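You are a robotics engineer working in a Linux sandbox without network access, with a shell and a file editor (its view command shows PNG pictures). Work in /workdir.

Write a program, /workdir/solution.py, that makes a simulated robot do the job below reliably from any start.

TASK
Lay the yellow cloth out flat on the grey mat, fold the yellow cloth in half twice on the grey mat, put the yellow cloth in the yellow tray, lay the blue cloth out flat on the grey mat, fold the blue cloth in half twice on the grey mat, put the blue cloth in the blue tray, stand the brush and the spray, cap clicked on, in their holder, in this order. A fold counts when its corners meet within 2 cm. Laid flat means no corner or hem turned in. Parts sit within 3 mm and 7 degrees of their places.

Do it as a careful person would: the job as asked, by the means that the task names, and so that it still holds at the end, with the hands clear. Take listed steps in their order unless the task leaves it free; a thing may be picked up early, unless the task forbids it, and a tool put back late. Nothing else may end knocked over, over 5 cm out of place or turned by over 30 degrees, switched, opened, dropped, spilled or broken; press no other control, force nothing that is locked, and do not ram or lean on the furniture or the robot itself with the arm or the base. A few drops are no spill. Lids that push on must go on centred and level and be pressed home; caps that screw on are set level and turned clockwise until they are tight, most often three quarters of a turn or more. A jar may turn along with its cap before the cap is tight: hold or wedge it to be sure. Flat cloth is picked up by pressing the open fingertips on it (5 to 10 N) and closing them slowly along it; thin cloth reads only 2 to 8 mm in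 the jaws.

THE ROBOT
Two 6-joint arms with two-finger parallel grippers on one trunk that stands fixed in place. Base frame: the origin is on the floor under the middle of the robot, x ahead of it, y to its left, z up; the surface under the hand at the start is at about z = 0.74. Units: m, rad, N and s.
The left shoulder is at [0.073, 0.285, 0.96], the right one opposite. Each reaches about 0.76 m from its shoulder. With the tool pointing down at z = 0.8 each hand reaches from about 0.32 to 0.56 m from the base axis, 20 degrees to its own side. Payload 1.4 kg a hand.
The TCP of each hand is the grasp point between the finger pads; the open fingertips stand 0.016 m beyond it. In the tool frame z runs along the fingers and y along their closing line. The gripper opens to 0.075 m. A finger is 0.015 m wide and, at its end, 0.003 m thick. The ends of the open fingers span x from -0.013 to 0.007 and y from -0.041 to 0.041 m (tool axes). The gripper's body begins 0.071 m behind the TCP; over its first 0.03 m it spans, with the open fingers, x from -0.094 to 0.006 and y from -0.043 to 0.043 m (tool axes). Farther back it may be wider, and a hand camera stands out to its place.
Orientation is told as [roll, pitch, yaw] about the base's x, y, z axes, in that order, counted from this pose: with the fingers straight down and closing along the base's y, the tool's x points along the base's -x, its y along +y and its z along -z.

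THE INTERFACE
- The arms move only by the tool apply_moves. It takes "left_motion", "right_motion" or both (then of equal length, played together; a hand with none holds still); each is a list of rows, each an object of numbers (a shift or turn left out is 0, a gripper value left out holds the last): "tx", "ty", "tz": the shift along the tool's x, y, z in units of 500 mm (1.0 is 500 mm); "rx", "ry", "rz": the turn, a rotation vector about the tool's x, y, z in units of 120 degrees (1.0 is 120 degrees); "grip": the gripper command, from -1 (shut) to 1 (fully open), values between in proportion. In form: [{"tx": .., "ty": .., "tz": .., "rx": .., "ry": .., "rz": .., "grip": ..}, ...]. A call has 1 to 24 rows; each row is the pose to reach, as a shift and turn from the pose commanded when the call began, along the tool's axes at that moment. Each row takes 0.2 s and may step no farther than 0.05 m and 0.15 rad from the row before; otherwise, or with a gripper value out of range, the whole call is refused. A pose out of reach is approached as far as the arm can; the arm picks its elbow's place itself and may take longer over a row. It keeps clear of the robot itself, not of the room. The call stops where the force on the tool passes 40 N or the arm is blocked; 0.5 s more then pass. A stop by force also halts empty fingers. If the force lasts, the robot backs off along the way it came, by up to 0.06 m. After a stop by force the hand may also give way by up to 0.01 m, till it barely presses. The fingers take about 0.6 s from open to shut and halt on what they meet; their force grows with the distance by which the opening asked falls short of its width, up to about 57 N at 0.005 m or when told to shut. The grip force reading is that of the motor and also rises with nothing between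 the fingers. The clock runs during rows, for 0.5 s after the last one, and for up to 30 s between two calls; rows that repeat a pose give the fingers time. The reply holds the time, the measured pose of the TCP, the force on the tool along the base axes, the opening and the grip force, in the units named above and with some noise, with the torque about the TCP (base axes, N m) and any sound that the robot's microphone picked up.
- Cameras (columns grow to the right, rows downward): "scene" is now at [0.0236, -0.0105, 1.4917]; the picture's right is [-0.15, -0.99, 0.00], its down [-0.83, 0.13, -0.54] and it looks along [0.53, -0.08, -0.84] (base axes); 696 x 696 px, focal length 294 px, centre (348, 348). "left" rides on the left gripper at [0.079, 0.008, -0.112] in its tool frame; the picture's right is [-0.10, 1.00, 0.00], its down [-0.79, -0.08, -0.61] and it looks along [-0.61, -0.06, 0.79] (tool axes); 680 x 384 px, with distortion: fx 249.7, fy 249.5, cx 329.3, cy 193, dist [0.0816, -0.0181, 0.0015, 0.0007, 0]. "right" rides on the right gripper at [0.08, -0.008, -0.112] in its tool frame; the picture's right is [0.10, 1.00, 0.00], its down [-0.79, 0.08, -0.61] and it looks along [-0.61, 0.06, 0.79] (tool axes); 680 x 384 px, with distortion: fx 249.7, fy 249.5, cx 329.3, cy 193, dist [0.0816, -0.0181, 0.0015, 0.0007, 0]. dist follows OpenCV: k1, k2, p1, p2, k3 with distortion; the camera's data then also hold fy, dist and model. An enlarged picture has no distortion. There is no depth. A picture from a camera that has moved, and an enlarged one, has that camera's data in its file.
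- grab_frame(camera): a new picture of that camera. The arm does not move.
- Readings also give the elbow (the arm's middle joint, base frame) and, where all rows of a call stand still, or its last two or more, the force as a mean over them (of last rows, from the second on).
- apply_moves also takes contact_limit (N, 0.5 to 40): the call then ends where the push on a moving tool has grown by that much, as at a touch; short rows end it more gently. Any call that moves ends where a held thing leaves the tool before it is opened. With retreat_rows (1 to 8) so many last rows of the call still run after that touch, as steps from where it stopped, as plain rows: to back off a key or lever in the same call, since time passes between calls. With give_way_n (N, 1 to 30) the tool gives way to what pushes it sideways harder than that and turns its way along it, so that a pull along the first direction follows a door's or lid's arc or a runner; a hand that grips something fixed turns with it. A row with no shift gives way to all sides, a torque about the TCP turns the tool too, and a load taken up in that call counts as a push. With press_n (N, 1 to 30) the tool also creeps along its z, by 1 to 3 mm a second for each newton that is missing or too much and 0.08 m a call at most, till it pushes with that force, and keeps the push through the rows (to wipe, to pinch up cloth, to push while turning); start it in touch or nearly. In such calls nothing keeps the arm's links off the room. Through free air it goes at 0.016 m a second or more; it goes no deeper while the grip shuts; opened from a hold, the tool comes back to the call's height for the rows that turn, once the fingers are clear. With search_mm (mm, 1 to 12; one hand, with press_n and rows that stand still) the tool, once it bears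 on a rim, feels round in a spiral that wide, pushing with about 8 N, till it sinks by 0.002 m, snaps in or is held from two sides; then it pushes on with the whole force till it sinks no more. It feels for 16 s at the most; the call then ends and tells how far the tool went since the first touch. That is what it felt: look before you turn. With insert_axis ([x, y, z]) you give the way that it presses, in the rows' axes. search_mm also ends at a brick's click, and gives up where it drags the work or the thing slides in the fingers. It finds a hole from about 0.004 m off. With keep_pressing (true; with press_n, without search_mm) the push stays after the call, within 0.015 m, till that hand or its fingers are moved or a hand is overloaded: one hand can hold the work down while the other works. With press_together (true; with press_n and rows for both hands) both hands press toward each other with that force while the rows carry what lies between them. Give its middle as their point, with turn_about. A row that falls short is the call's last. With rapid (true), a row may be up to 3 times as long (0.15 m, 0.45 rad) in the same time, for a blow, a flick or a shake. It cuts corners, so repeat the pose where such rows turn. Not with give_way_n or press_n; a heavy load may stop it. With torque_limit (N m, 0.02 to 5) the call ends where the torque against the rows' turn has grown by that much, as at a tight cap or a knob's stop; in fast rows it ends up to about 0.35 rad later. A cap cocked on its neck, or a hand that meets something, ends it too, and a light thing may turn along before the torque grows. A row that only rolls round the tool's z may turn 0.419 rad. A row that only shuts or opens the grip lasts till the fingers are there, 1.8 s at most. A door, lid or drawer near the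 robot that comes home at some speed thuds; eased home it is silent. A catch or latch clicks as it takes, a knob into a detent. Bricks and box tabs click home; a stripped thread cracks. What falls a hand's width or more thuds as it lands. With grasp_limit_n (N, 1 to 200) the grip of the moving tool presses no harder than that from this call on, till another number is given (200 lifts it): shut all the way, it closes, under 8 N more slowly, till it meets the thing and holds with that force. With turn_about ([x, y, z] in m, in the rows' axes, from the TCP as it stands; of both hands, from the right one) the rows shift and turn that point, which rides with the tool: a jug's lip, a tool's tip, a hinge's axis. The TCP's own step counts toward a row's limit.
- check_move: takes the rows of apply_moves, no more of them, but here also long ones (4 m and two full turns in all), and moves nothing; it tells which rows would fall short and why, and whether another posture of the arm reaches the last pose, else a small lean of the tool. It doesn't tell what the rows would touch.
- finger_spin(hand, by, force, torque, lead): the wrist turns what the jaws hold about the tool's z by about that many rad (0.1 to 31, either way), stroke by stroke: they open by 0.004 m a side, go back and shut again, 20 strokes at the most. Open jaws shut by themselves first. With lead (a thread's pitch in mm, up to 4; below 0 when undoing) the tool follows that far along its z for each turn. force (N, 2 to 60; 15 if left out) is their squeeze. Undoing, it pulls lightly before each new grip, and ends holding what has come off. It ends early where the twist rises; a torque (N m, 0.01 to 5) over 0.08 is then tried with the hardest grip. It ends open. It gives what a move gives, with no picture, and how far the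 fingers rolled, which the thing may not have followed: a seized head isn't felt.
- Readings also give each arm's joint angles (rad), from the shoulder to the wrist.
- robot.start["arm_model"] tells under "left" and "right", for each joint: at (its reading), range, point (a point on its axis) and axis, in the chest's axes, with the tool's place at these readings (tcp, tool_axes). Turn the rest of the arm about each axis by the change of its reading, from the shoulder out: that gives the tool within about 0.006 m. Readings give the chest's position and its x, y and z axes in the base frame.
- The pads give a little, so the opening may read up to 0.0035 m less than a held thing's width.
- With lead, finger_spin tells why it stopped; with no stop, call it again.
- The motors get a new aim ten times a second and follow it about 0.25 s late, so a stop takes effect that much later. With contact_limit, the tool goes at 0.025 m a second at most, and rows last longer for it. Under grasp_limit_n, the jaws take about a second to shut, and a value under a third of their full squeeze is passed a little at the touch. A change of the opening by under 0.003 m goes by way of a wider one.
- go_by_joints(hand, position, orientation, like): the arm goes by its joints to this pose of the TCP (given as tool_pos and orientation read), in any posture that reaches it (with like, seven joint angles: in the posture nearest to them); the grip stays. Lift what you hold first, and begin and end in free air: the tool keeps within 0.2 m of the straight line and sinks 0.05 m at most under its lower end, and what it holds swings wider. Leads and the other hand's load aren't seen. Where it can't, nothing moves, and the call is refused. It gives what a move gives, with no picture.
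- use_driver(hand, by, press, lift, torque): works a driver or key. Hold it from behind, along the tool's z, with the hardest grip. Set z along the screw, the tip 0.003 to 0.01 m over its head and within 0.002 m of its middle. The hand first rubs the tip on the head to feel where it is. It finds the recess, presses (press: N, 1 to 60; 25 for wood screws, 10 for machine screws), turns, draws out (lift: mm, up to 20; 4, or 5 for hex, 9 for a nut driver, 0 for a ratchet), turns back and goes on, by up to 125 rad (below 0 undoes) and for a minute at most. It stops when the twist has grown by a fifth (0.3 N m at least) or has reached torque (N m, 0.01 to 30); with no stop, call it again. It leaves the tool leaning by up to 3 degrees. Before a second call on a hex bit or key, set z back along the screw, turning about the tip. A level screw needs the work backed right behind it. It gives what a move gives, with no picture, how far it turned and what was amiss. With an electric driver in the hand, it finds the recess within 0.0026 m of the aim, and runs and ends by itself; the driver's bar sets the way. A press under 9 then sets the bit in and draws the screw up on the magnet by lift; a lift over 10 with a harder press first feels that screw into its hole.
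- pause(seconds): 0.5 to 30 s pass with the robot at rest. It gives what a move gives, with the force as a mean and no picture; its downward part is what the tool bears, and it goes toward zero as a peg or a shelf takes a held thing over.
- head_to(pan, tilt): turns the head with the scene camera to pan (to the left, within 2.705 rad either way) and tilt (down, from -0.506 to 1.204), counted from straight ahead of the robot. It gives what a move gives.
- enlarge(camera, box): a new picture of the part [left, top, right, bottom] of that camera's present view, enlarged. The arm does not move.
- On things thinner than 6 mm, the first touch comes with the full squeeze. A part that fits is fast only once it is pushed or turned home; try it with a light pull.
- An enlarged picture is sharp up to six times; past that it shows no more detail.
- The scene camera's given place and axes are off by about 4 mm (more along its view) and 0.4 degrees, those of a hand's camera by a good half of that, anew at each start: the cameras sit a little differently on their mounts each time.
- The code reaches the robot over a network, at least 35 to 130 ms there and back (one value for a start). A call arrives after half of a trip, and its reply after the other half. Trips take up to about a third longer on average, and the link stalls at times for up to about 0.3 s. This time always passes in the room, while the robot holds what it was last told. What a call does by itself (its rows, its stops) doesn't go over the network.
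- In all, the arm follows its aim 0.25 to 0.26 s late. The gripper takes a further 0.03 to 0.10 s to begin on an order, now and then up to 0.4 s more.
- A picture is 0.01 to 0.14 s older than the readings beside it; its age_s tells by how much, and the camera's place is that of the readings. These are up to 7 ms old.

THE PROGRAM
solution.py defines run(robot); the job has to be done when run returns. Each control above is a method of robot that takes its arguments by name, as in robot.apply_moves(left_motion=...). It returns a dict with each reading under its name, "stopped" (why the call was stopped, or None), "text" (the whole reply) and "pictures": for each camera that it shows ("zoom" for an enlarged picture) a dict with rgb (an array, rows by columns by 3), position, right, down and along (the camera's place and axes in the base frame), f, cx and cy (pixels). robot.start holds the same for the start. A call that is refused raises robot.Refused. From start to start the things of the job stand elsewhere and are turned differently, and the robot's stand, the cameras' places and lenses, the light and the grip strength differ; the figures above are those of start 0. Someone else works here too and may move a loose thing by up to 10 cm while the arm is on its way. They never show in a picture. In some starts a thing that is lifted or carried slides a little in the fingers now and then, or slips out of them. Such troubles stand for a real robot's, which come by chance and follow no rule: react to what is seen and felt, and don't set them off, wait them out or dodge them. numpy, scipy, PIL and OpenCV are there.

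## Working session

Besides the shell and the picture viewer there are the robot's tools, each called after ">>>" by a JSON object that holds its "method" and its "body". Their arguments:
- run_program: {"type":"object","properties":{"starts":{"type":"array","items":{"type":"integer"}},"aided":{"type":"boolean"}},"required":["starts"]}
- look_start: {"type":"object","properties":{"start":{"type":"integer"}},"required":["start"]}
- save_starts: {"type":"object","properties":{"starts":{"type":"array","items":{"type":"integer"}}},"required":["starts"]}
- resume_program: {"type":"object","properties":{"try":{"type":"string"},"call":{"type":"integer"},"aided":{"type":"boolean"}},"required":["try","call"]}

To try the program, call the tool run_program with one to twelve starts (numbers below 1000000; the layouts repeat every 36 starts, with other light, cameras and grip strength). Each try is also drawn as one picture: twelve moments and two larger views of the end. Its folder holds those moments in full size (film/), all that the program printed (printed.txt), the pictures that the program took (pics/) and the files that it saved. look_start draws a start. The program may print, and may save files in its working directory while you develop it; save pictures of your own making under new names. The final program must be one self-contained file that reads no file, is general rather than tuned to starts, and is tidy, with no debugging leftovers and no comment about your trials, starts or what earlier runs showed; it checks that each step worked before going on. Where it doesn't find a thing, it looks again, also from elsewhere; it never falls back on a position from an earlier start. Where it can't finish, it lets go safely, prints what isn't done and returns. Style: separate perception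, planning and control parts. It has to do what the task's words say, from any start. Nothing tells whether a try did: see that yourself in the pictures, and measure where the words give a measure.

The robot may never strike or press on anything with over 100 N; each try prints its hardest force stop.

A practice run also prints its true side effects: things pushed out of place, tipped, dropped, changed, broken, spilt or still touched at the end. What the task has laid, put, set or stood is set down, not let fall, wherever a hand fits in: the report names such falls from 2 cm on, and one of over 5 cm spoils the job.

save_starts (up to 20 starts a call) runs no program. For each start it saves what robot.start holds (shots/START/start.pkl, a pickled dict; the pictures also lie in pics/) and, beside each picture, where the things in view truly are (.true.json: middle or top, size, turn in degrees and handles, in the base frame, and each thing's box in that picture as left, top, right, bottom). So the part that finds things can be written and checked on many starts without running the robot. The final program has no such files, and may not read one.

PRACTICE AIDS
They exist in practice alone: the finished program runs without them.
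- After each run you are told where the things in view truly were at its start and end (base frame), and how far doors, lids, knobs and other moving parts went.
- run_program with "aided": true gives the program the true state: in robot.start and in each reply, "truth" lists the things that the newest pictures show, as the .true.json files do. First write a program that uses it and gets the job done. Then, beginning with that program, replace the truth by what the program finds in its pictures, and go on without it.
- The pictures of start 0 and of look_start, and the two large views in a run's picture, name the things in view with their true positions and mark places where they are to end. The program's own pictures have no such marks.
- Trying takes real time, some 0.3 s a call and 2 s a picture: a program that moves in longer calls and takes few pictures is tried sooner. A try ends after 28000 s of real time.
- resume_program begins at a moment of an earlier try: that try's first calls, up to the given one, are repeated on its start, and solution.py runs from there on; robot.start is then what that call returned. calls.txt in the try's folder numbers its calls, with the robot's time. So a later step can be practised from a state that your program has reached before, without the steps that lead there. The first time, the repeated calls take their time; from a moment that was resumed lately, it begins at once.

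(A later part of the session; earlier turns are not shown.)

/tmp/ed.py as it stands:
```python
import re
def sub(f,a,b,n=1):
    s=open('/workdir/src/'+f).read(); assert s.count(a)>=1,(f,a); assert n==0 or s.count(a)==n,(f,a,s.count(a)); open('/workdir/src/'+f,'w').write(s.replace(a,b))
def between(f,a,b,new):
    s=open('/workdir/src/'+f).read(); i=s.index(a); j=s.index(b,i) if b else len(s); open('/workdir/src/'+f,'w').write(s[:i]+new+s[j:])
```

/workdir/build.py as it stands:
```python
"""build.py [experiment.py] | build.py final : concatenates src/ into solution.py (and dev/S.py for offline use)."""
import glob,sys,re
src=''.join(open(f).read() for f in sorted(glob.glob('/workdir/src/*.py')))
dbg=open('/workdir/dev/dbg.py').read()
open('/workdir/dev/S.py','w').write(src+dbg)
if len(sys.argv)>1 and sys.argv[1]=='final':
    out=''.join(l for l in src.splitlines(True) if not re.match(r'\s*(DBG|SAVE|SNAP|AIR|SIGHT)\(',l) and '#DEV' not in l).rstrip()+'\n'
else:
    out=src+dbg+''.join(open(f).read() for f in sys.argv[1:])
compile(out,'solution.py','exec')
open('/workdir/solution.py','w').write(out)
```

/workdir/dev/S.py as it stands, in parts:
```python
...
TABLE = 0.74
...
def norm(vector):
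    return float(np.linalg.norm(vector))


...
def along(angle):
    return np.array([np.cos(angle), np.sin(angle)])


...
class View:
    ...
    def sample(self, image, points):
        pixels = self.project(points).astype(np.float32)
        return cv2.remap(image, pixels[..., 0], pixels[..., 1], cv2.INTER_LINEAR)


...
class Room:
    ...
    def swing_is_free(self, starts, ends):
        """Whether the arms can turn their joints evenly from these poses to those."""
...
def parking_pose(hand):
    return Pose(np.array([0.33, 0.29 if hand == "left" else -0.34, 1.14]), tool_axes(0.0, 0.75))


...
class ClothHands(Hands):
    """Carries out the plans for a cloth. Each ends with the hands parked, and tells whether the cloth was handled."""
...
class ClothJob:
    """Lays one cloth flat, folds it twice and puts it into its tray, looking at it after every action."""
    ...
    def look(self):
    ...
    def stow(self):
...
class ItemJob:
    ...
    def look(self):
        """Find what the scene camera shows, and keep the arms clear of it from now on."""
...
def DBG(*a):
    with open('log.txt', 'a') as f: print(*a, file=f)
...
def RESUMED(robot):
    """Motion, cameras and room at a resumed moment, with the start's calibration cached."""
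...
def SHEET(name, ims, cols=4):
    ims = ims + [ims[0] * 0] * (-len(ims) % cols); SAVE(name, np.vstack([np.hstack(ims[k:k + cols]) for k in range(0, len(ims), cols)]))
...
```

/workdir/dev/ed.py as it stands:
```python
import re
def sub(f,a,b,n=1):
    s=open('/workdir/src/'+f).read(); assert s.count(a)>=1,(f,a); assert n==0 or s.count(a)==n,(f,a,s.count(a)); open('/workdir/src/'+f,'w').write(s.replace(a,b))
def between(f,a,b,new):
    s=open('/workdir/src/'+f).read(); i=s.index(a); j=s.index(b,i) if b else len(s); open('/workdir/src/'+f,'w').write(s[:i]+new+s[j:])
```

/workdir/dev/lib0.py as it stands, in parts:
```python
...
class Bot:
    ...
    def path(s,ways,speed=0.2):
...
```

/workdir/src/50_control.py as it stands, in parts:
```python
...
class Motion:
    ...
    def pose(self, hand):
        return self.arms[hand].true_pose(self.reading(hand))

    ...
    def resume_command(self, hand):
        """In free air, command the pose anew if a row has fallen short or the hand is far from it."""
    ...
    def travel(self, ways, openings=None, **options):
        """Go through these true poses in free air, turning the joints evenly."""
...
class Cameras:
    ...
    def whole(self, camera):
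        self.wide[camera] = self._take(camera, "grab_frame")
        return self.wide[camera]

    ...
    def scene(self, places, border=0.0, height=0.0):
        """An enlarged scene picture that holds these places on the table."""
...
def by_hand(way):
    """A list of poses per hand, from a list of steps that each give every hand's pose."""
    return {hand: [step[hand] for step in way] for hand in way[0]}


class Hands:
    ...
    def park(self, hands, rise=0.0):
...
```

View /tmp/a.png

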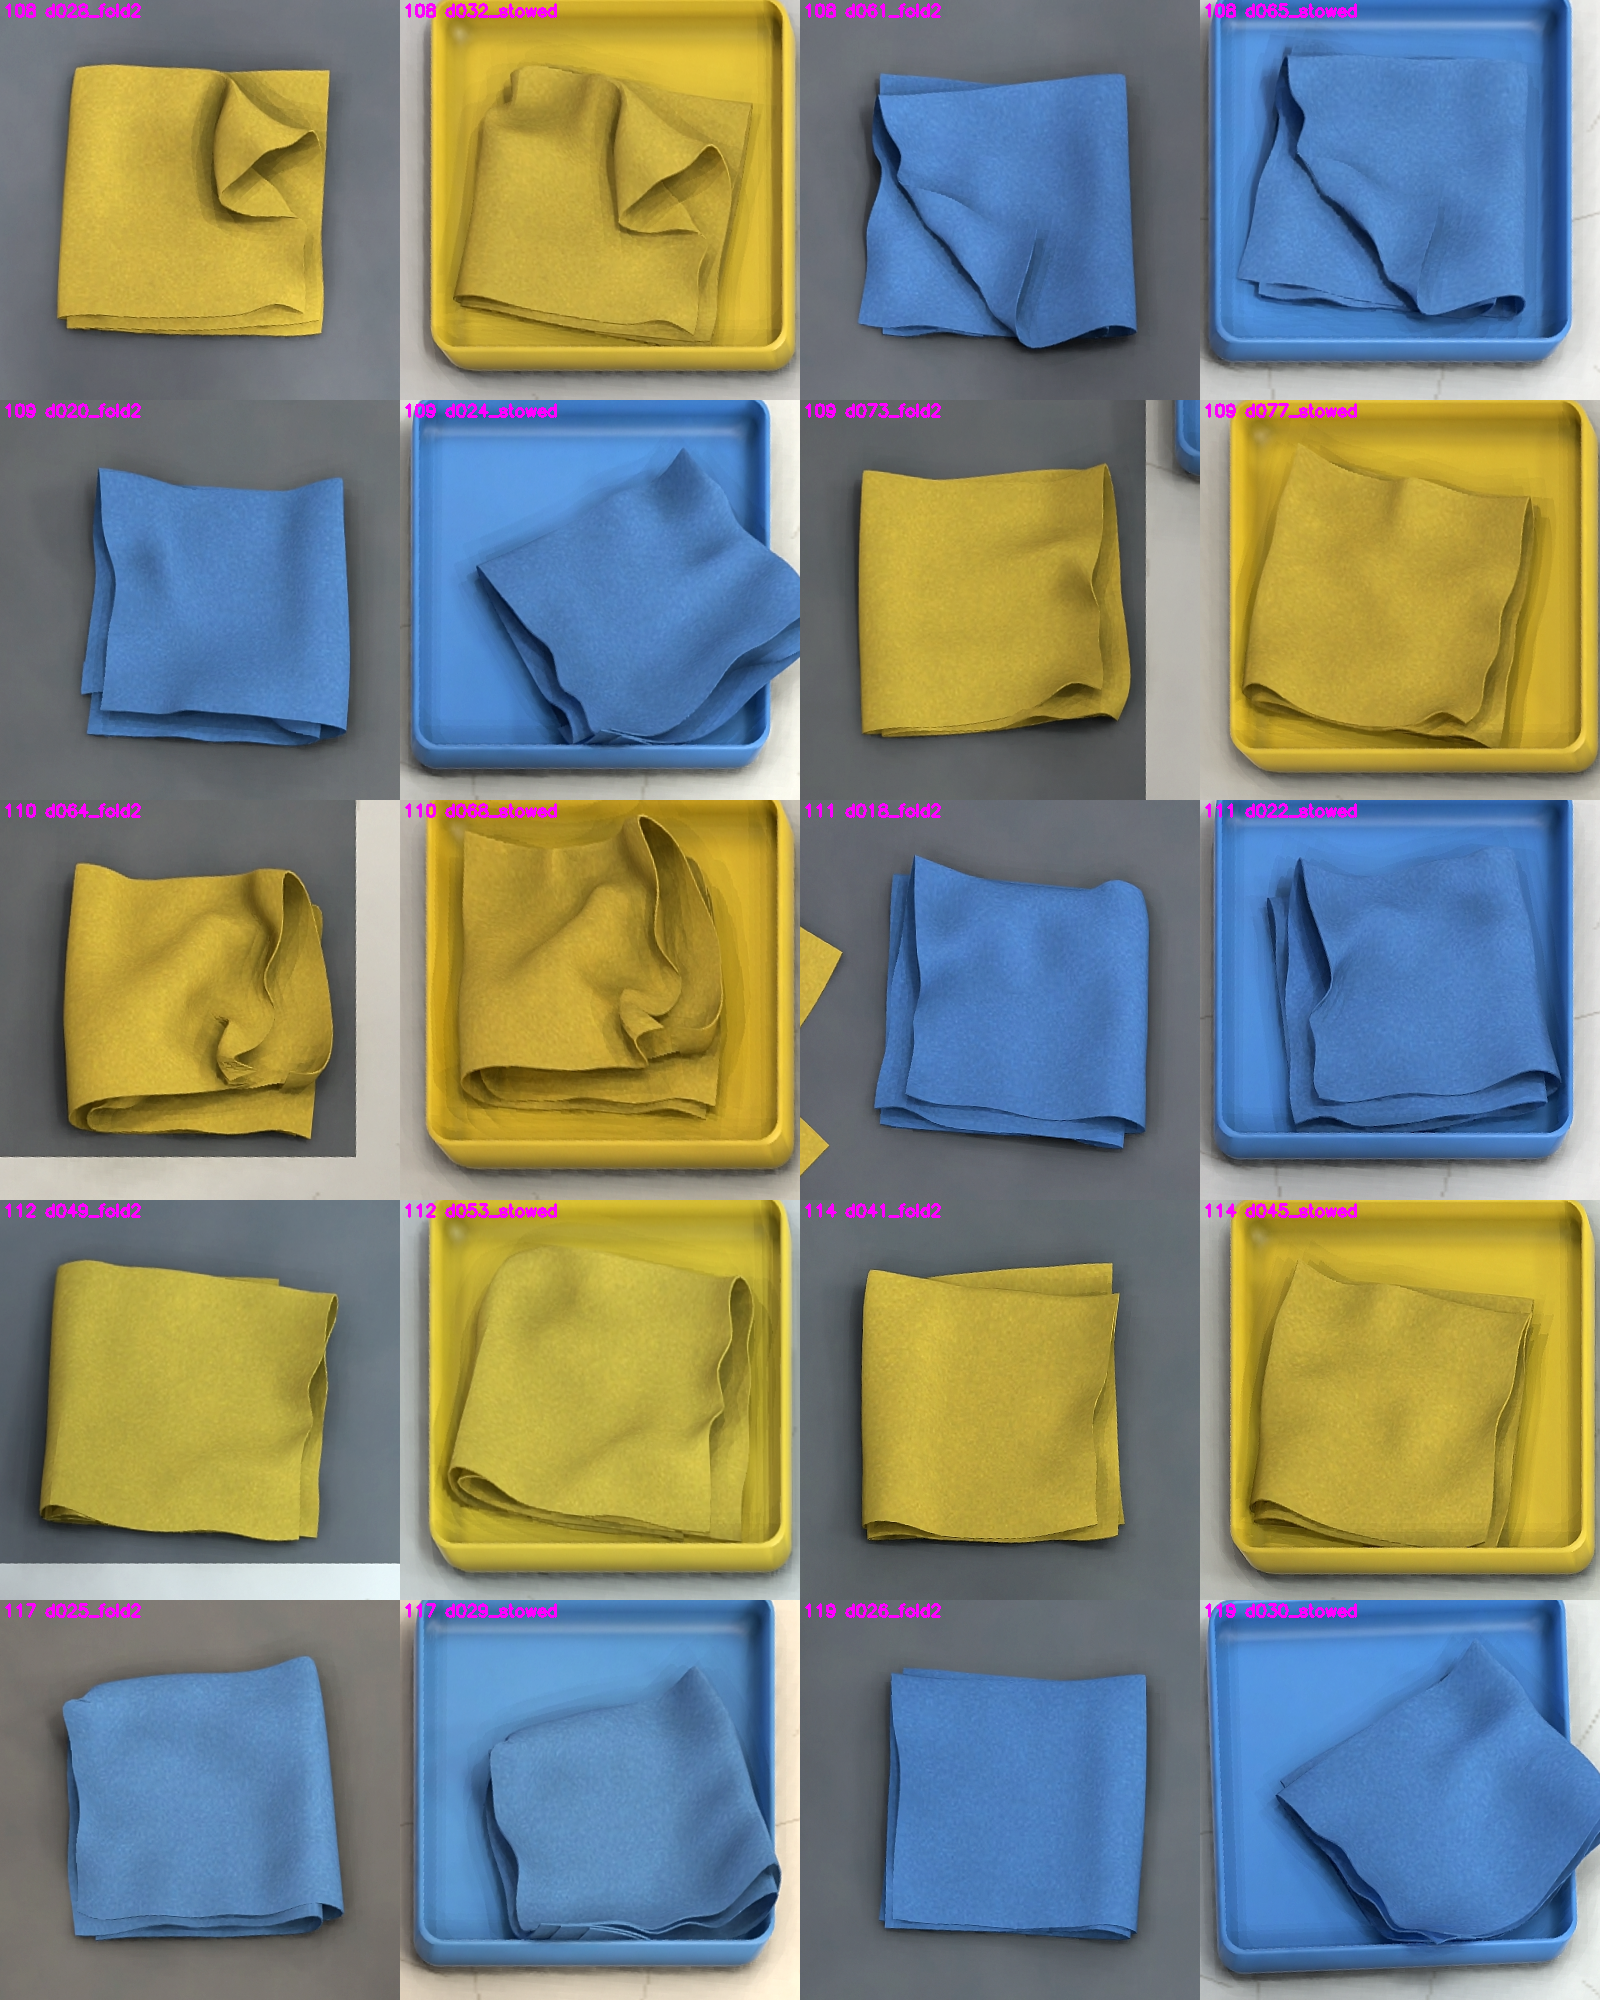

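```bash
cd /workdir && for n in 109 117 119 111 108; do echo == $n; grep -m1 Square runs/068_start$n/log.txt | cut -c1-150; grep -B9 "SEEN blue stowed" runs/068_start$n/log.txt | cut -c1-220; done; grep -B12 -m1 "other arm" runs/071_start126/log.txt | cut -c1-260;  grep -B8 -m1 "other arm" runs/071_start130/log.txt | cut -c1-260; awk '/^class Hands/,0' src/50_control.py; awk '/^class Room/,/^@dataclass/' src/40_plan.py
```

```text
== 109
/workdir/runs/068_start109 Square(middle=array([0.4286, 0.1124]), yaw=0.0) [#36 t=43.3 real=40]
SEEN blue over d019 A=165 len [127, 125, 129, 135] cgap [9, 1, 2, 2] hgap 6 tips [0.3, 0.8, 0.8, 0.9] over -52 [#166 t=213.1 real=203]
 landed 4.0 l [0.412 0.176] z=2.3 tilt=5.2 w=0.0 g=20 F=[-4.  2.  7.] t=219.0 #171 miss [[-1.2, 0.2]]
 wiped l [0.414 0.198] z=3.6 tilt=3.3 w=50.5 g=0 F=[ 3. -2.  6.] t=221.2 #172 [array([0.414, 0.201])]
SEEN blue fold2 d021 A=166 len [127, 124, 129, 135] cgap [8, 1, 0, 2] hgap 6 tips [0.4, 0.8, 0.9, 0.9] over -59 [#177 t=225.0 real=214]
STATE 3
 landed 7.0 r [0.474 0.103] z=1.3 tilt=2.2 w=49.9 g=0 F=[7. 6. 6.] t=238.2 #187 miss [[-3.0, -3.1]]
 closed r [0.461 0.119] z=2.3 tilt=0.9 w=3.7 g=8 F=[3. 1. 7.] t=240.5 #188
 squeezed r [0.461 0.119] z=2.1 tilt=0.9 w=1.8 g=60 F=[4. 1. 8.] t=241.3 #189
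 carried r [ 0.613 -0.198] z=14.5 tilt=-17.6 w=1.8 g=60 F=[10.  3. -1.] t=248.1 #191
SEEN blue stowed d025 A=131 len [131, 109, 115, 115] cgap [10, 12, 1, 1] hgap 13 tips [0.4, 0.2, 0.0, 0.6] over 221 [#198 t=254.3 real=246]
== 117
/workdir/runs/068_start117 Square(middle=array([0.4815, 0.0618]), yaw=0.0) [#36 t=43.0 real=33]
SEEN blue over d024 A=171 len [138, 136, 128, 126] cgap [4, 9, 3, 11] hgap 2 tips [0.6, 0.3, 0.8, 0.1] over -41 [#223 t=313.4 real=330]
 landed 4.0 l [0.4   0.127] z=2.1 tilt=5.3 w=0.2 g=39 F=[-3.  2.  7.] t=318.9 #227 miss [[-1.9, 1.1]]
 wiped l [0.401 0.149] z=3.5 tilt=3.9 w=50.2 g=1 F=[ 0. -1.  7.] t=321.1 #228 [array([0.401, 0.151])]
SEEN blue fold2 d026 A=172 len [137, 135, 127, 128] cgap [4, 9, 3, 8] hgap 2 tips [0.7, 0.3, 0.8, 0.3] over -38 [#233 t=324.9 real=340]
STATE 3
 landed 7.0 r [0.477 0.063] z=0.8 tilt=1.7 w=50.2 g=0 F=[-9. -8.  9.] t=337.9 #243 miss [[-1.4, -0.3]]
 closed r [0.464 0.078] z=2.4 tilt=0.0 w=3.0 g=10 F=[ 7.  3. 10.] t=340.3 #244
 squeezed r [0.464 0.078] z=2.2 tilt=0.0 w=3.0 g=11 F=[4. 1. 9.] t=341.1 #245
 carried r [ 0.661 -0.251] z=14.3 tilt=-22.2 w=2.7 g=10 F=[-10.  -1.   2.] t=348.0 #247
SEEN blue stowed d030 A=134 len [132, 108, 122, 109] cgap [10, 4, 4, 7] hgap 23 tips [0.9, 0.5, 0.0, 0.2] over 197 [#253 t=353.8 real=374]
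== 119
/workdir/runs/068_start119 Square(middle=array([0.4292, 0.1106]), yaw=0.0) [#36 t=43.4 real=32]
 carried l [0.412 0.221] z=15.7 tilt=0.2 w=17.6 g=0 F=[ 4. -1. -2.] t=261.1 #195
SEEN blue over d025 A=167 len [127, 129, 134, 127] cgap [4, 2, 3, 2] hgap 5 tips [0.5, 1.0, 0.7, 0.9] over -48 [#200 t=264.7 real=246]
 landed 4.0 l [0.409 0.178] z=2.2 tilt=5.5 w=0.0 g=41 F=[-1.  2.  6.] t=269.9 #204 miss [[-2.9, 1.5]]
 wiped l [0.411 0.2  ] z=4.0 tilt=4.5 w=50.3 g=1 F=[ 2. -3.  6.] t=272.1 #205 [array([0.412, 0.201])]
SEEN blue fold2 d027 A=167 len [128, 130, 130, 128] cgap [4, 2, 3, 1] hgap 3 tips [0.5, 1.0, 0.7, 0.7] over -55 [#210 t=275.9 real=256]
STATE 3
 landed 7.0 r [0.477 0.106] z=1.1 tilt=1.9 w=50.4 g=0 F=[-5. -6.  9.] t=287.6 #218 miss [[-0.8, 0.5]]
 closed r [0.465 0.125] z=2.1 tilt=1.0 w=2.2 g=54 F=[-3. -5. 10.] t=290.0 #219
 carried r [ 0.617 -0.206] z=13.6 tilt=-18.0 w=2.1 g=54 F=[5. 2. 0.] t=296.9 #221
SEEN blue stowed d031 A=140 len [116, 107, 128, 130] cgap [15, 4, 1, 7] hgap 10 tips [0.0, 0.6, 0.0, 0.7] over 230 [#227 t=301.9 real=286]
== 111
/workdir/runs/068_start111 Square(middle=array([0.4792, 0.1103]), yaw=0.0) [#36 t=46.8 real=45]
SEEN blue over d017 A=168 len [125, 129, 131, 134] cgap [7, 3, 4, 2] hgap 6 tips [0.1, 0.1, 0.3, 0.6] over -51 [#168 t=243.1 real=258]
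 landed 4.0 l [0.425 0.175] z=1.6 tilt=5.5 w=0.1 g=41 F=[-1.  1.  5.] t=249.0 #172 miss [[-2.0, 1.2]]
 wiped l [0.425 0.197] z=3.4 tilt=4.5 w=50.4 g=0 F=[ 4. -2.  6.] t=251.3 #173 [array([0.427, 0.198])]
SEEN blue fold2 d019 A=169 len [125, 129, 132, 134] cgap [7, 3, 5, 2] hgap 6 tips [0.0, 0.2, 0.1, 0.5] over -56 [#178 t=255.2 real=269]
STATE 3
 landed 7.0 r [0.487 0.104] z=1.0 tilt=1.8 w=50.4 g=0 F=[4. 3. 8.] t=268.9 #187 miss [[0.2, 1.0]]
 closed r [0.475 0.121] z=1.1 tilt=0.9 w=2.5 g=13 F=[ 2. -0. 10.] t=271.4 #188
 squeezed r [0.475 0.121] z=1.2 tilt=0.9 w=2.5 g=12 F=[ 2. -1. 10.] t=272.2 #189
 carried r [ 0.657 -0.2  ] z=15.6 tilt=-21.6 w=2.5 g=12 F=[-10.  -1.   2.] t=279.4 #191
SEEN blue stowed d023 A=147 len [146, 129, 88, 138] cgap [15, 11, 3, 5] hgap 15 tips [0.7, 0.4, 0.7, 0.0] over 187 [#198 t=286.6 real=303]
== 108
/workdir/runs/068_start108 Square(middle=array([0.4344, 0.0112]), yaw=0.0) [#36 t=44.7 real=40]
 carried r [0.419 0.118] z=19.0 tilt=12.9 w=17.8 g=0 F=[-11. -12.   2.] t=649.6 #470
SEEN blue over d060 A=166 len [131, 122, 127, 136] cgap [4, 1, 2, 7] hgap 3 tips [0.8, 0.9, 1.0, 0.4] over -54 [#475 t=654.6 real=650]
 landed 4.0 l [0.421 0.073] z=4.0 tilt=4.9 w=0.0 g=44 F=[-2.  1.  3.] t=662.1 #481 miss [[2.6, 0.2]]
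 wiped l [0.423 0.097] z=5.0 tilt=3.9 w=49.7 g=0 F=[ 2. -3.  3.] t=664.3 #482 [array([0.419, 0.098])]
SEEN blue fold2 d062 A=169 len [138, 131, 125, 127] cgap [5, 4, 0, 2] hgap 5 tips [0.7, 0.9, 0.9, 0.9] over -56 [#487 t=668.4 real=663]
STATE 3
 landed 7.0 r [0.489 0.003] z=1.7 tilt=1.9 w=49.5 g=0 F=[-8. -6.  9.] t=681.8 #497 miss [[-1.4, -0.8]]
 closed r [0.475 0.02 ] z=2.6 tilt=0.7 w=2.0 g=57 F=[ 7.  3. 10.] t=684.2 #498
 carried r [ 0.613 -0.301] z=16.5 tilt=-14.6 w=2.0 g=57 F=[-11.   0.   1.] t=691.1 #500
SEEN blue stowed d066 A=157 len [124, 107, 126, 148] cgap [7, 2, 5, 10] hgap 9 tips [0.8, 0.8, 0.0, 0.3] over 173 [#507 t=697.2 real=695]
 landed 7.0 l [0.543 0.112] z=1.1 tilt=0.3 w=50.4 g=0 F=[-2.  1.  9.] | r [ 0.525 -0.072] z=0.8 tilt=0.5 w=49.8 g=0 F=[ 1. -0. 10.] t=396.9 #291 miss [[2.5, -1.6], [-1.9, 0.2]]
 closed l [0.532 0.113] z=0.6 tilt=-2.2 w=1.8 g=50 F=[ 2.  0. 11.] | r [ 0.528 -0.071] z=0.5 tilt=-0.1 w=1.9 g=50 F=[-2. -1. 10.] t=399.5 #292
 carried l [0.226 0.149] z=225.7 tilt=0.4 w=1.8 g=49 F=[ 4. -5.  2.] | r [ 0.224 -0.053] z=229.5 tilt=-0.9 w=1.9 g=50 F=[4. 6. 2.] t=402.9 #293
 gap [0.2   0.212 0.225]
 carried l [0.427 0.146] z=60.2 tilt=0.1 w=1.8 g=50 F=[-9.  2.  1.] | r [ 0.427 -0.052] z=57.5 tilt=0.0 w=1.9 g=50 F=[-7. -2. -0.] t=405.9 #294
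 carried l [0.493 0.147] z=27.5 tilt=0.2 w=1.8 g=50 F=[-10.   4.   1.] | r [ 0.493 -0.052] z=28.0 tilt=-0.3 w=1.9 g=50 F=[-10.  -5.   0.] t=407.1 #295
 pressed l [0.479 0.147] z=0.8 tilt=0.1 w=1.8 g=50 F=[-1.  0.  5.] | r [ 0.48  -0.051] z=2.0 tilt=0.2 w=1.9 g=50 F=[3. 2. 6.] t=411.0 #299
 spread l [0.514 0.151] z=2.7 tilt=-5.9 w=49.4 g=0 F=[-3. -0.  5.] | r [ 0.535 -0.053] z=2.3 tilt=1.7 w=49.5 g=0 F=[-8. -2.  5.] t=413.7 #300 [12, -9]
SEEN blue hang d036 A=570 len [256, 258, 199, 251] cgap [2, 10, 2, 2] hgap 5 tips [0.9, 1.0, 0.3, 1.0] over -18 [#306 t=418.5 real=462]
STATE 0
 landed 4.0 l [0.541 0.181] z=1.1 tilt=0.2 w=0.2 g=39 F=[2. 0. 7.] | r [0.349 0.2  ] z=3.5 tilt=-0.1 w=0.1 g=39 F=[ 1. -0.  6.] t=425.9 #310 miss [[0.8, 0.7], [-0.1, 0.9]]
 slid l [0.584 0.177] z=1.6 tilt=-0.3 w=0.2 g=39 F=[-8.  2.  7.] | r [0.354 0.2  ] z=3.4 tilt=-0.9 w=0.1 g=39 F=[ 0. -2.  6.] t=428.7 #311 [[43.0, -4.0], [5.0, 1.0]] [[54.0, -4.0], [0.0, 0.0]]
   ! 314 apply_moves right hand out of reach, approached as far as the arm can row 1 (row 1: the arm would meet the other arm; short by 0.028 m and 0.035 rad) []
 carried l [0.41  0.119] z=59.2 tilt=-0.3 w=2.0 g=50 F=[-6.  3. -0.] | r [ 0.411 -0.113] z=62.2 tilt=0.1 w=2.0 g=50 F=[-6. -3.  0.] t=646.1 #467
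 carried l [0.479 0.12 ] z=29.6 tilt=0.1 w=2.0 g=50 F=[-8.  3. -0.] | r [ 0.477 -0.113] z=30.0 tilt=-0.0 w=2.0 g=50 F=[-9. -4.  1.] t=647.5 #468
 pressed l [0.464 0.119] z=2.1 tilt=0.1 w=2.0 g=50 F=[-4.  2.  3.] | r [ 0.461 -0.114] z=1.4 tilt=0.5 w=2.0 g=50 F=[-1. -0.  5.] t=652.2 #473
 spread l [0.518 0.12 ] z=2.1 tilt=-0.9 w=50.5 g=0 F=[-7.  2.  2.] | r [ 0.519 -0.114] z=1.9 tilt=1.6 w=49.5 g=0 F=[-5. -1.  6.] t=655.2 #474 [-6, -7]
SEEN blue hang d059 A=617 len [254, 242, 256, 248] cgap [22, 2, 3, 8] hgap 7 tips [0.0, 1.0, 1.0, 0.3] over -7 [#480 t=659.6 real=720]
STATE 0
 landed 4.0 l [ 0.318 -0.141] z=4.1 tilt=-0.1 w=0.0 g=38 F=[ 3. -3.  5.] | r [ 0.548 -0.107] z=1.3 tilt=0.0 w=0.0 g=38 F=[-9. -3.  8.] t=668.0 #486 miss [[0.3, -2.8], [-0.9, 0.4]]
 slid l [ 0.319 -0.141] z=4.2 tilt=0.1 w=0.0 g=38 F=[ 2. -3.  4.] | r [ 0.565 -0.107] z=1.8 tilt=-0.1 w=0.0 g=39 F=[-8. -2.  6.] t=669.8 #487 [[1.0, -3.0], [16.0, 1.0]] [[0.0, 0.0], [14.0, 2.0]]
   ! 490 apply_moves left hand out of reach, approached as far as the arm can row 1 (row 1: the arm would meet the other arm; short by 0.032 m and 0.052 rad) []
class Hands:
    """Takes the hands between their parking places and the work."""

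    def __init__(self, motion, cameras, room):
        self.motion, self.cameras, self.room = motion, cameras, room

    def approach(self, poses, openings=None):
        """Whether the hands got from their parking places to these poses."""
        via = self.room.way_in(poses)
        if via is None: DBG(' APPROACH no way')  #DEV
        if via is None or self.motion.travel(by_hand(via + [poses]), openings, persist=True):
            return False
        for hand in poses:
            self.motion.resume_command(hand)
        if any(norm(self.motion.pose(hand).tip - pose.tip) > 0.02 for hand, pose in poses.items()): DBG(' APPROACH off', [((self.motion.pose(hand).tip - pose.tip) * 1e3).round() for hand, pose in poses.items()])  #DEV
        return all(norm(self.motion.pose(hand).tip - pose.tip) < 0.035 for hand, pose in poses.items())

    def park(self, hands, rise=0.0):
        motion, poses = self.motion, {hand: self.motion.pose(hand) for hand in hands}
        if rise:
            poses = {hand: self.room.raised(hand, pose, rise * UP) or pose.moved(rise * UP) for hand, pose in poses.items()}
            motion.move(by_hand([poses]), speed=0.15, persist=True)
        parked, via = {hand: parking_pose(hand) for hand in hands}, self.room.way_in(poses)
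        if via is None and len(hands) > 1:
            for hand in sorted(hands, key=lambda hand: poses[hand].p[0]):
                self.park([hand])
            return
        motion.travel(by_hand((via or []) + [parked]), persist=True)
        for hand in hands:
            motion.resume_command(hand)

    def stand_down(self):
        """Set down whatever a hand still holds, and park both."""
        for hand in HANDS:
            if self.motion.opening[hand] == 0:
                pose = self.motion.pose(hand)
                if self.motion.width(hand) > 0.0005:
                    self.motion.move({hand: [pose.moved((TABLE + 0.01 - pose.tip[2]) * UP)]}, speed=0.05, contact_limit=6)
                self.motion.grip({hand: PINCH_OPENING})
            if norm(self.motion.pose(hand).p - parking_pose(hand).p) > 0.03:
                self.park([hand], 0.06)

class Room:
    """Both arms and what they must keep clear of."""

    PLATE = np.array([0.203, 0.447, 0.008])  # the plate under the arms: front edge, half width, half thickness
    PLATE_HEIGHT, ARM_FOOT = 0.88, 0.07
    LEFT_LIMIT = 0.475  # of the work space, from the mat's middle

    def __init__(self, arms, mat):
        self.arms, self.mat = arms, mat
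        self.things, self.trays = {}, {}
        self.joint_margin = JOINT_MARGINS[0]

    def plan(self, planner, *arguments):
        """What a planner finds in this room, if need be with the joints close to their ends."""
        for self.joint_margin in JOINT_MARGINS:
            plan = planner(self, *arguments)
            if plan:
                break
        self.joint_margin = JOINT_MARGINS[0]
        return plan

    def gap(self, hand, pose, opening=PINCH_OPENING, ignore=()):
        """The least room between this arm and anything but the other arm."""
        arm = self.arms[hand]
        balls = arm.balls(pose, opening)
        x, y, z, radius = balls.T
        beyond = np.maximum(np.c_[x, abs(y), abs(z - self.PLATE_HEIGHT)] - self.PLATE, 0)
        foot = np.hypot(np.hypot(x - arm.base[0], y - arm.base[1]), np.maximum(z - 1.0, 0)) - self.ARM_FOOT
        gaps = [(np.linalg.norm(beyond, axis=1) - radius).min(), (foot - radius).min(),
                (self.mat.middle[1] + self.LEFT_LIMIT - y - radius).min(),
                (z - radius - TABLE)[len(FINGER_BALLS):].min()]
        low = balls[z - radius < TABLE + 0.12]
        return min(gaps + [clearance(low, thing) for name, thing in self.things.items() if name not in ignore and len(low)])

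    def allows(self, hand, *poses, least=ROOM_GAP, **options):
        return all(self.arms[hand].margin(pose) > self.joint_margin and self.gap(hand, pose, **options) > least
                   for pose in poses)

    def arm_balls(self, hand, pose, opening=PINCH_OPENING):
        """The arm where it truly is, and where the robot takes it to be."""
        arm = self.arms[hand]
        both = np.array([arm.balls(pose, opening), arm.balls(arm.reading_for(pose), opening)])
        both[:, len(FINGER_BALLS) + len(HAND_BALLS):, 3] += 0.007
        return both

    def apart(self, poses, least=ARM_GAP):
        return len(poses) < 2 or min(map(clearance, *(self.arm_balls(hand, poses[hand]) for hand in HANDS))) > least

    def swing_is_free(self, starts, ends):
        """Whether the arms can turn their joints evenly from these poses to those."""
        joints = {hand: np.linspace(self.arms[hand].joints(starts[hand]), self.arms[hand].joints(ends[hand]), 14)
                  for hand in ends}
        for k in range(12, 0, -1):
            poses = {hand: self.arms[hand].chain(joints[hand][k])[0] for hand in ends}
            if not self.apart(poses, 0.01) or any(self.gap(hand, pose) < 0.006 for hand, pose in poses.items()):
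                return False
        return True

    def way_in(self, poses):
        """Poses to pass between the parking places and these, or None."""
        parked = {hand: parking_pose(hand) for hand in poses}
        if self.swing_is_free(parked, poses):
            return []
        for rise, aside, ahead in itertools.product((0.07, 0.14, 0.2), (0.0, 0.05), (0.0, 0.05)):
            via = {hand: self.raised(hand, pose, [ahead, SIDE[hand] * aside, rise]) for hand, pose in poses.items()}
            if all(via.values()) and self.swing_is_free(via, poses) and self.swing_is_free(parked, via):
                return [via]
        return None

    def raised(self, hand, pose, shift, **options):
        """The fingertips shifted so, with the hand tilted outward as far as the arm needs; or None."""
        outward = unit(pose.p[:2] - self.arms[hand].base[:2])
        poses = (tip_pose(pose.tip + shift, tilted(tilt * outward) @ pose.R) for tilt in np.arange(0, 0.9, 0.05))
        return next((pose for pose in poses if self.allows(hand, pose, **options)), None)


def rim_balls(tray):
    return np.array([[*at(place, TRAY_RIM - 0.002), -0.003] for place in resampled(tray.place(SQUARE * TRAY_HALF), 0.012)])


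def column_balls(place, radius, height):
    return np.array([[*at(place, z), radius] for z in np.arange(height - radius / 2, 0, -radius)])


def parking_pose(hand):
    return Pose(np.array([0.33, 0.29 if hand == "left" else -0.34, 1.14]), tool_axes(0.0, 0.75))


def tilted(tilt):
    """The turn that makes downward fingers point toward tilt, by the angle that is its length."""
    return rot(np.r_[-left_of(tilt), 0.0])


@dataclass
```

```bash
cd /workdir && cat > /tmp/ed1.py <<'EOF'
import sys; sys.path.insert(0,'/workdir/dev')
from ed import *
sub('50_control.py','''        if via is None and len(hands) > 1:
            for hand in sorted(hands, key=lambda hand: poses[hand].p[0]):
                self.park([hand])
            return
        motion.travel(by_hand((via or []) + [parked]), persist=True)
        for hand in hands:
            motion.resume_command(hand)
''','''        if via is not None or len(hands) == 1:
            motion.travel(by_hand((via or []) + [parked]), persist=True)
            for hand in hands:
                motion.resume_command(hand)
        if len(hands) > 1:
            for hand in 2 * sorted(hands, key=lambda hand: not self.room.swing_is_free(poses, {**poses, hand: parked[hand]})):
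                if not self.is_parked(hand):
                    self.park([hand])

    def is_parked(self, hand):
        return norm(self.motion.pose(hand).p - parking_pose(hand).p) < 0.05
''')
sub('50_control.py','''            if norm(self.motion.pose(hand).p - parking_pose(hand).p) > 0.03:
''','''            if not self.is_parked(hand):
''')
EOF
python3 /tmp/ed1.py; awk '/    def play/,/    def press/' src/50_control.py; cat > dev/e40.py <<'EOF'
def DEV_HOOK(job): pass
def run(robot):
    try:
        no = int(_os.getcwd().split('start')[-1].split('_')[0])
        m, c, room = RESUMED(robot); ims = []
        job = ClothJob(m, c, room, *(('blue', -1) if no % 2 else ('yellow', 1))); job.look(); H = job.hands
        job.spine, job.crease = along(0.0), np.array([0.0, job.side])
        def shot():
            v = c.scene(job.tray.middle + [-0.06, -0.07 * job.side], 0.2); t = np.arange(400)[::-1] * 0.001 - 0.2; mid = job.tray.middle + [-0.06, -0.07 * job.side]
            ims.append(v.sample(v.rgb, np.dstack([mid[0] + t[:, None] + 0 * t, mid[1] + t + 0 * t[:, None], np.full((400, 400), TABLE + 0.01)])))
            ims.append(cv2.resize(c.whole('right' if no % 2 else 'left').rgb[::-1, 532:148:-1], (400, 400)))
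        def carry(way, speed):
            for step in way: ClothHands.carry(H, [step], speed); shot()
        H.carry = carry
        job.stow(); shot()
        SHEET('steps', ims, 4)
    except Exception:
        import traceback; DBG(traceback.format_exc())
EOF
python3 build.py dev/e40.py
```

```text
    def play(self, steps, persist=False, **options):
        """Run rows of (commanded pose, opening) per hand. Returns why they ended early, or None.

        With persist they go on after a row that falls short or in which the jaws come up empty.
        """
        rows = [{hand: way[min(k, len(way) - 1)] for hand, way in steps.items()} for k in range(max(map(len, steps.values())))]
        while rows:
            short = self._short_rows(rows, 3 if options.get("rapid") else 1)
            numbers, part = zip(*short[:MAX_ROWS])
            reply = self.call("apply_moves", **{hand + "_motion": self._rows(hand, [row[hand] for row in part])
                                                for hand in steps}, **options)
            cut = reply["stopped"] or " ".join(f"{key} {reply[key]}" for key in reply if "out of reach" in key)
            row = re.search(r"row (\d+)", cut)
            done = int(np.clip(int(row.group(1)), 1, len(part))) if row else len(part)
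            for hand in steps:
                self.command[hand], self.opening[hand] = part[done - 1][hand]
            for hand in HANDS:
                if reply["stopped"] or f"{hand} hand" in cut:
                    only_turned = not reply["stopped"] and all(float(way) < 0.002 for way in re.findall(r"short by ([\d.]+) m", cut) or [1])
                    self.command[hand] = Pose((self.command[hand] if only_turned else self.reading(hand)).p, self.reading(hand).R)
                    self.adrift[hand] |= not reply["stopped"]
            if cut and not (persist and ("out of reach" in cut or "left the tool" in cut)):
                return cut
            rows = rows[numbers[done - 1] + 1:] if cut else [row for _, row in short[MAX_ROWS:]]
        return None

    def resume_command(self, hand):
        """In free air, command the pose anew if a row has fallen short or the hand is far from it."""
        if self.adrift[hand] or norm(self.lead(hand).p) > 0.025:
            command = self.command[hand]
            angles = Rotation.from_matrix(command.R @ POINTING_DOWN).as_euler("xyz")
            try:
                self.call("go_by_joints", hand=hand, position=command.p.tolist(), orientation=angles.tolist(),
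                          like=list(self.reply[hand + "_joint angles"]))
                self.adrift[hand] = False
            except self.robot.Refused:
                pass

    def steps(self, ways, speed, openings=None, leads=None):
        """Rows through the true poses in ways, all hands passing theirs together."""
        rows = {hand: [] for hand in ways}
        last, passed = dict(self.command), {hand: self.reading(hand) for hand in ways}
        for poses in zip(*ways.values()):
            aims = {hand: self.arms[hand].reading_for(pose) for hand, pose in zip(ways, poses)}
            goal = {hand: aim.led(leads[hand]) if leads else self.arms[hand].overcoming(passed[hand], aim)
                    for hand, aim in aims.items()}
            passed = aims
            count = max(max(norm(goal[hand].p - last[hand].p) / (speed * ROW_TIME),
                            norm(rot_vector(last[hand].R.T @ goal[hand].R)) / 0.14) for hand in ways)
            count = max(1, int(np.ceil(count)))
            for hand in ways:
                opening = (openings or {}).get(hand, self.opening[hand])
                rows[hand] += [(last[hand].towards(goal[hand], (k + 1) / count), opening) for k in range(count)]
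            last.update(goal)
        return rows

    def move(self, ways, speed=0.22, openings=None, leads=None, **options):
        return self.play(self.steps(ways, speed, openings, leads), **options)

    def travel(self, ways, openings=None, **options):
        """Go through these true poses in free air, turning the joints evenly."""
        rows = {hand: [] for hand in ways}
        last = {hand: self.arms[hand].joints(self.command[hand]) for hand in ways}
        for poses in zip(*ways.values()):
            goal = {hand: self.arms[hand].joints(self.arms[hand].reading_for(pose)) for hand, pose in zip(ways, poses)}
            for count in itertools.count(1):
                part = {hand: [self.arms[hand].chain(q)[0] for q in np.linspace(last[hand], goal[hand], count + 1)]
                        for hand in ways}
                if all(norm(b.p - a.p) < 0.06 and norm(rot_vector(a.R.T @ b.R)) < 0.24
                       for way in part.values() for a, b in zip(way, way[1:])):
                    break
            for hand in ways:
                rows[hand] += [(pose, (openings or {}).get(hand, self.opening[hand])) for pose in part[hand][1:]]
            last = goal
        for hand, way in rows.items():
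            (end, opening), before = way.pop(), way[-1][0] if way else self.command[hand]
            way += [(before.towards(end, share), opening) for share in (0.55, 0.85, 1.0, 1.0)]
        return self.play(rows, rapid=True, **options)

    def lead(self, hand):
        """How far the command is ahead of the reading."""
        command, reading = self.command[hand], self.reading(hand)
        return Pose(command.p - reading.p, command.R @ reading.R.T)

    def press(self, poses, force):
```

>>> {"method": "resume_program", "body": {"try": "068_start119", "call": 210}}

```text
start 119: the program ran to its end; ended at 305 s after 35 calls; force stops 0; side effects: none; picture: runs/072_start119/film.png
truly, at the start (base frame, m): yellow cloth middle [0.358, 0.431, 0.753]; grey mat top [0.433, 0.11, 0.74], turned -90.0 degrees; yellow tray top [0.573, 0.382, 0.744], turned -90.0 degrees; blue cloth middle [0.344, -0.177, 0.753]; blue tray top [0.573, -0.162, 0.744], turned -90.0 degrees; screen spray middle [0.352, -0.371, 0.786], turned 140.0 degrees; dust brush middle [0.293, -0.205, 0.787], turned 115.0 degrees; spray cap middle [0.338, -0.309, 0.754], turned -1.0 degrees; blue tray middle [0.573, -0.162, 0.75], turned -90.0 degrees; mended phone middle [0.468, -0.465, 0.748], turned -174.0 degrees; parcel box inner wall middle [0.418, -0.548, 0.741], turned to -0.0 degrees (shut 90.0, open 0.0)
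truly, at the end (base frame, m): yellow cloth middle [0.358, 0.431, 0.753]; grey mat top [0.433, 0.11, 0.74], turned -90.0 degrees; yellow tray top [0.573, 0.382, 0.744], turned -90.0 degrees; blue cloth middle [0.549, -0.202, 0.752]; blue tray top [0.577, -0.17, 0.744], turned -88.0 degrees; screen spray middle [0.352, -0.371, 0.786], turned 140.0 degrees; dust brush middle [0.293, -0.205, 0.787], turned 115.0 degrees; spray cap middle [0.338, -0.309, 0.754], turned -1.0 degrees; mended phone middle [0.468, -0.465, 0.748], turned -174.0 degrees
truly, parts that move: parcel box inner wall turns from 90 (shut) to 0 (open) degrees: -0 at the start, -0 to -0 on the way, -0 at the end; parcel box wall top turns from 90 (shut) to 0 (open) degrees: -0 at the start, -0 to -0 on the way, -0 at the end; parcel box left front ear turns from 90 (shut) to 0 (open) degrees: -0 at the start, -0 to -0 on the way, -0 at the end; parcel box front wall turns from 90 (shut) to 0 (open) degrees: -0 at the start, -0 to -0 on the way, -0 at the end
```

```bash
cd /workdir && cat runs/072_start119/log.txt | cut -c1-200; python3 -c "
from PIL import Image; import glob; Image.open(glob.glob('runs/072_start119/d*_steps.jpg')[0]).save('/tmp/a.png')"
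```

```text
/workdir/runs/072_start119 Square(middle=array([0.4292, 0.1106]), yaw=0.0) [#5 t=279.6 real=165]
 TRAY blue [ 0.146 -0.281] 2.0
SEEN blue heap d002 A=167 len [128, 130, 130, 128] cgap [4, 2, 2, 1] hgap 3 tips [0.6, 1.0, 0.7, 0.7] over -55 [#7 t=279.6 real=166]
 landed 7.0 r [0.477 0.105] z=1.0 tilt=1.7 w=50.2 g=0 F=[-6. -6. 10.] t=286.4 #12 miss [[-1.1, -0.6]]
 closed r [0.466 0.123] z=2.0 tilt=0.9 w=3.6 g=6 F=[ 3.  1. 11.] t=288.9 #13
 squeezed r [0.466 0.123] z=2.0 tilt=0.9 w=3.6 g=6 F=[3. 1. 9.] t=289.7 #14
 carried r [0.471 0.113] z=45.5 tilt=1.8 w=3.6 g=6 F=[ 9.  9. -2.] t=291.4 #15
 carried r [ 0.466 -0.128] z=48.0 tilt=0.3 w=3.8 g=6 F=[ 6.  4. -0.] t=294.6 #18
 carried r [ 0.546 -0.171] z=51.0 tilt=-8.4 w=3.8 g=6 F=[-9. -3. -0.] t=296.4 #21
 carried r [ 0.604 -0.2  ] z=35.2 tilt=-13.4 w=3.7 g=6 F=[-14.  -3.   0.] t=297.9 #24
 carried r [ 0.618 -0.207] z=12.4 tilt=-18.0 w=3.7 g=6 F=[8. 3. 1.] t=299.1 #27
```

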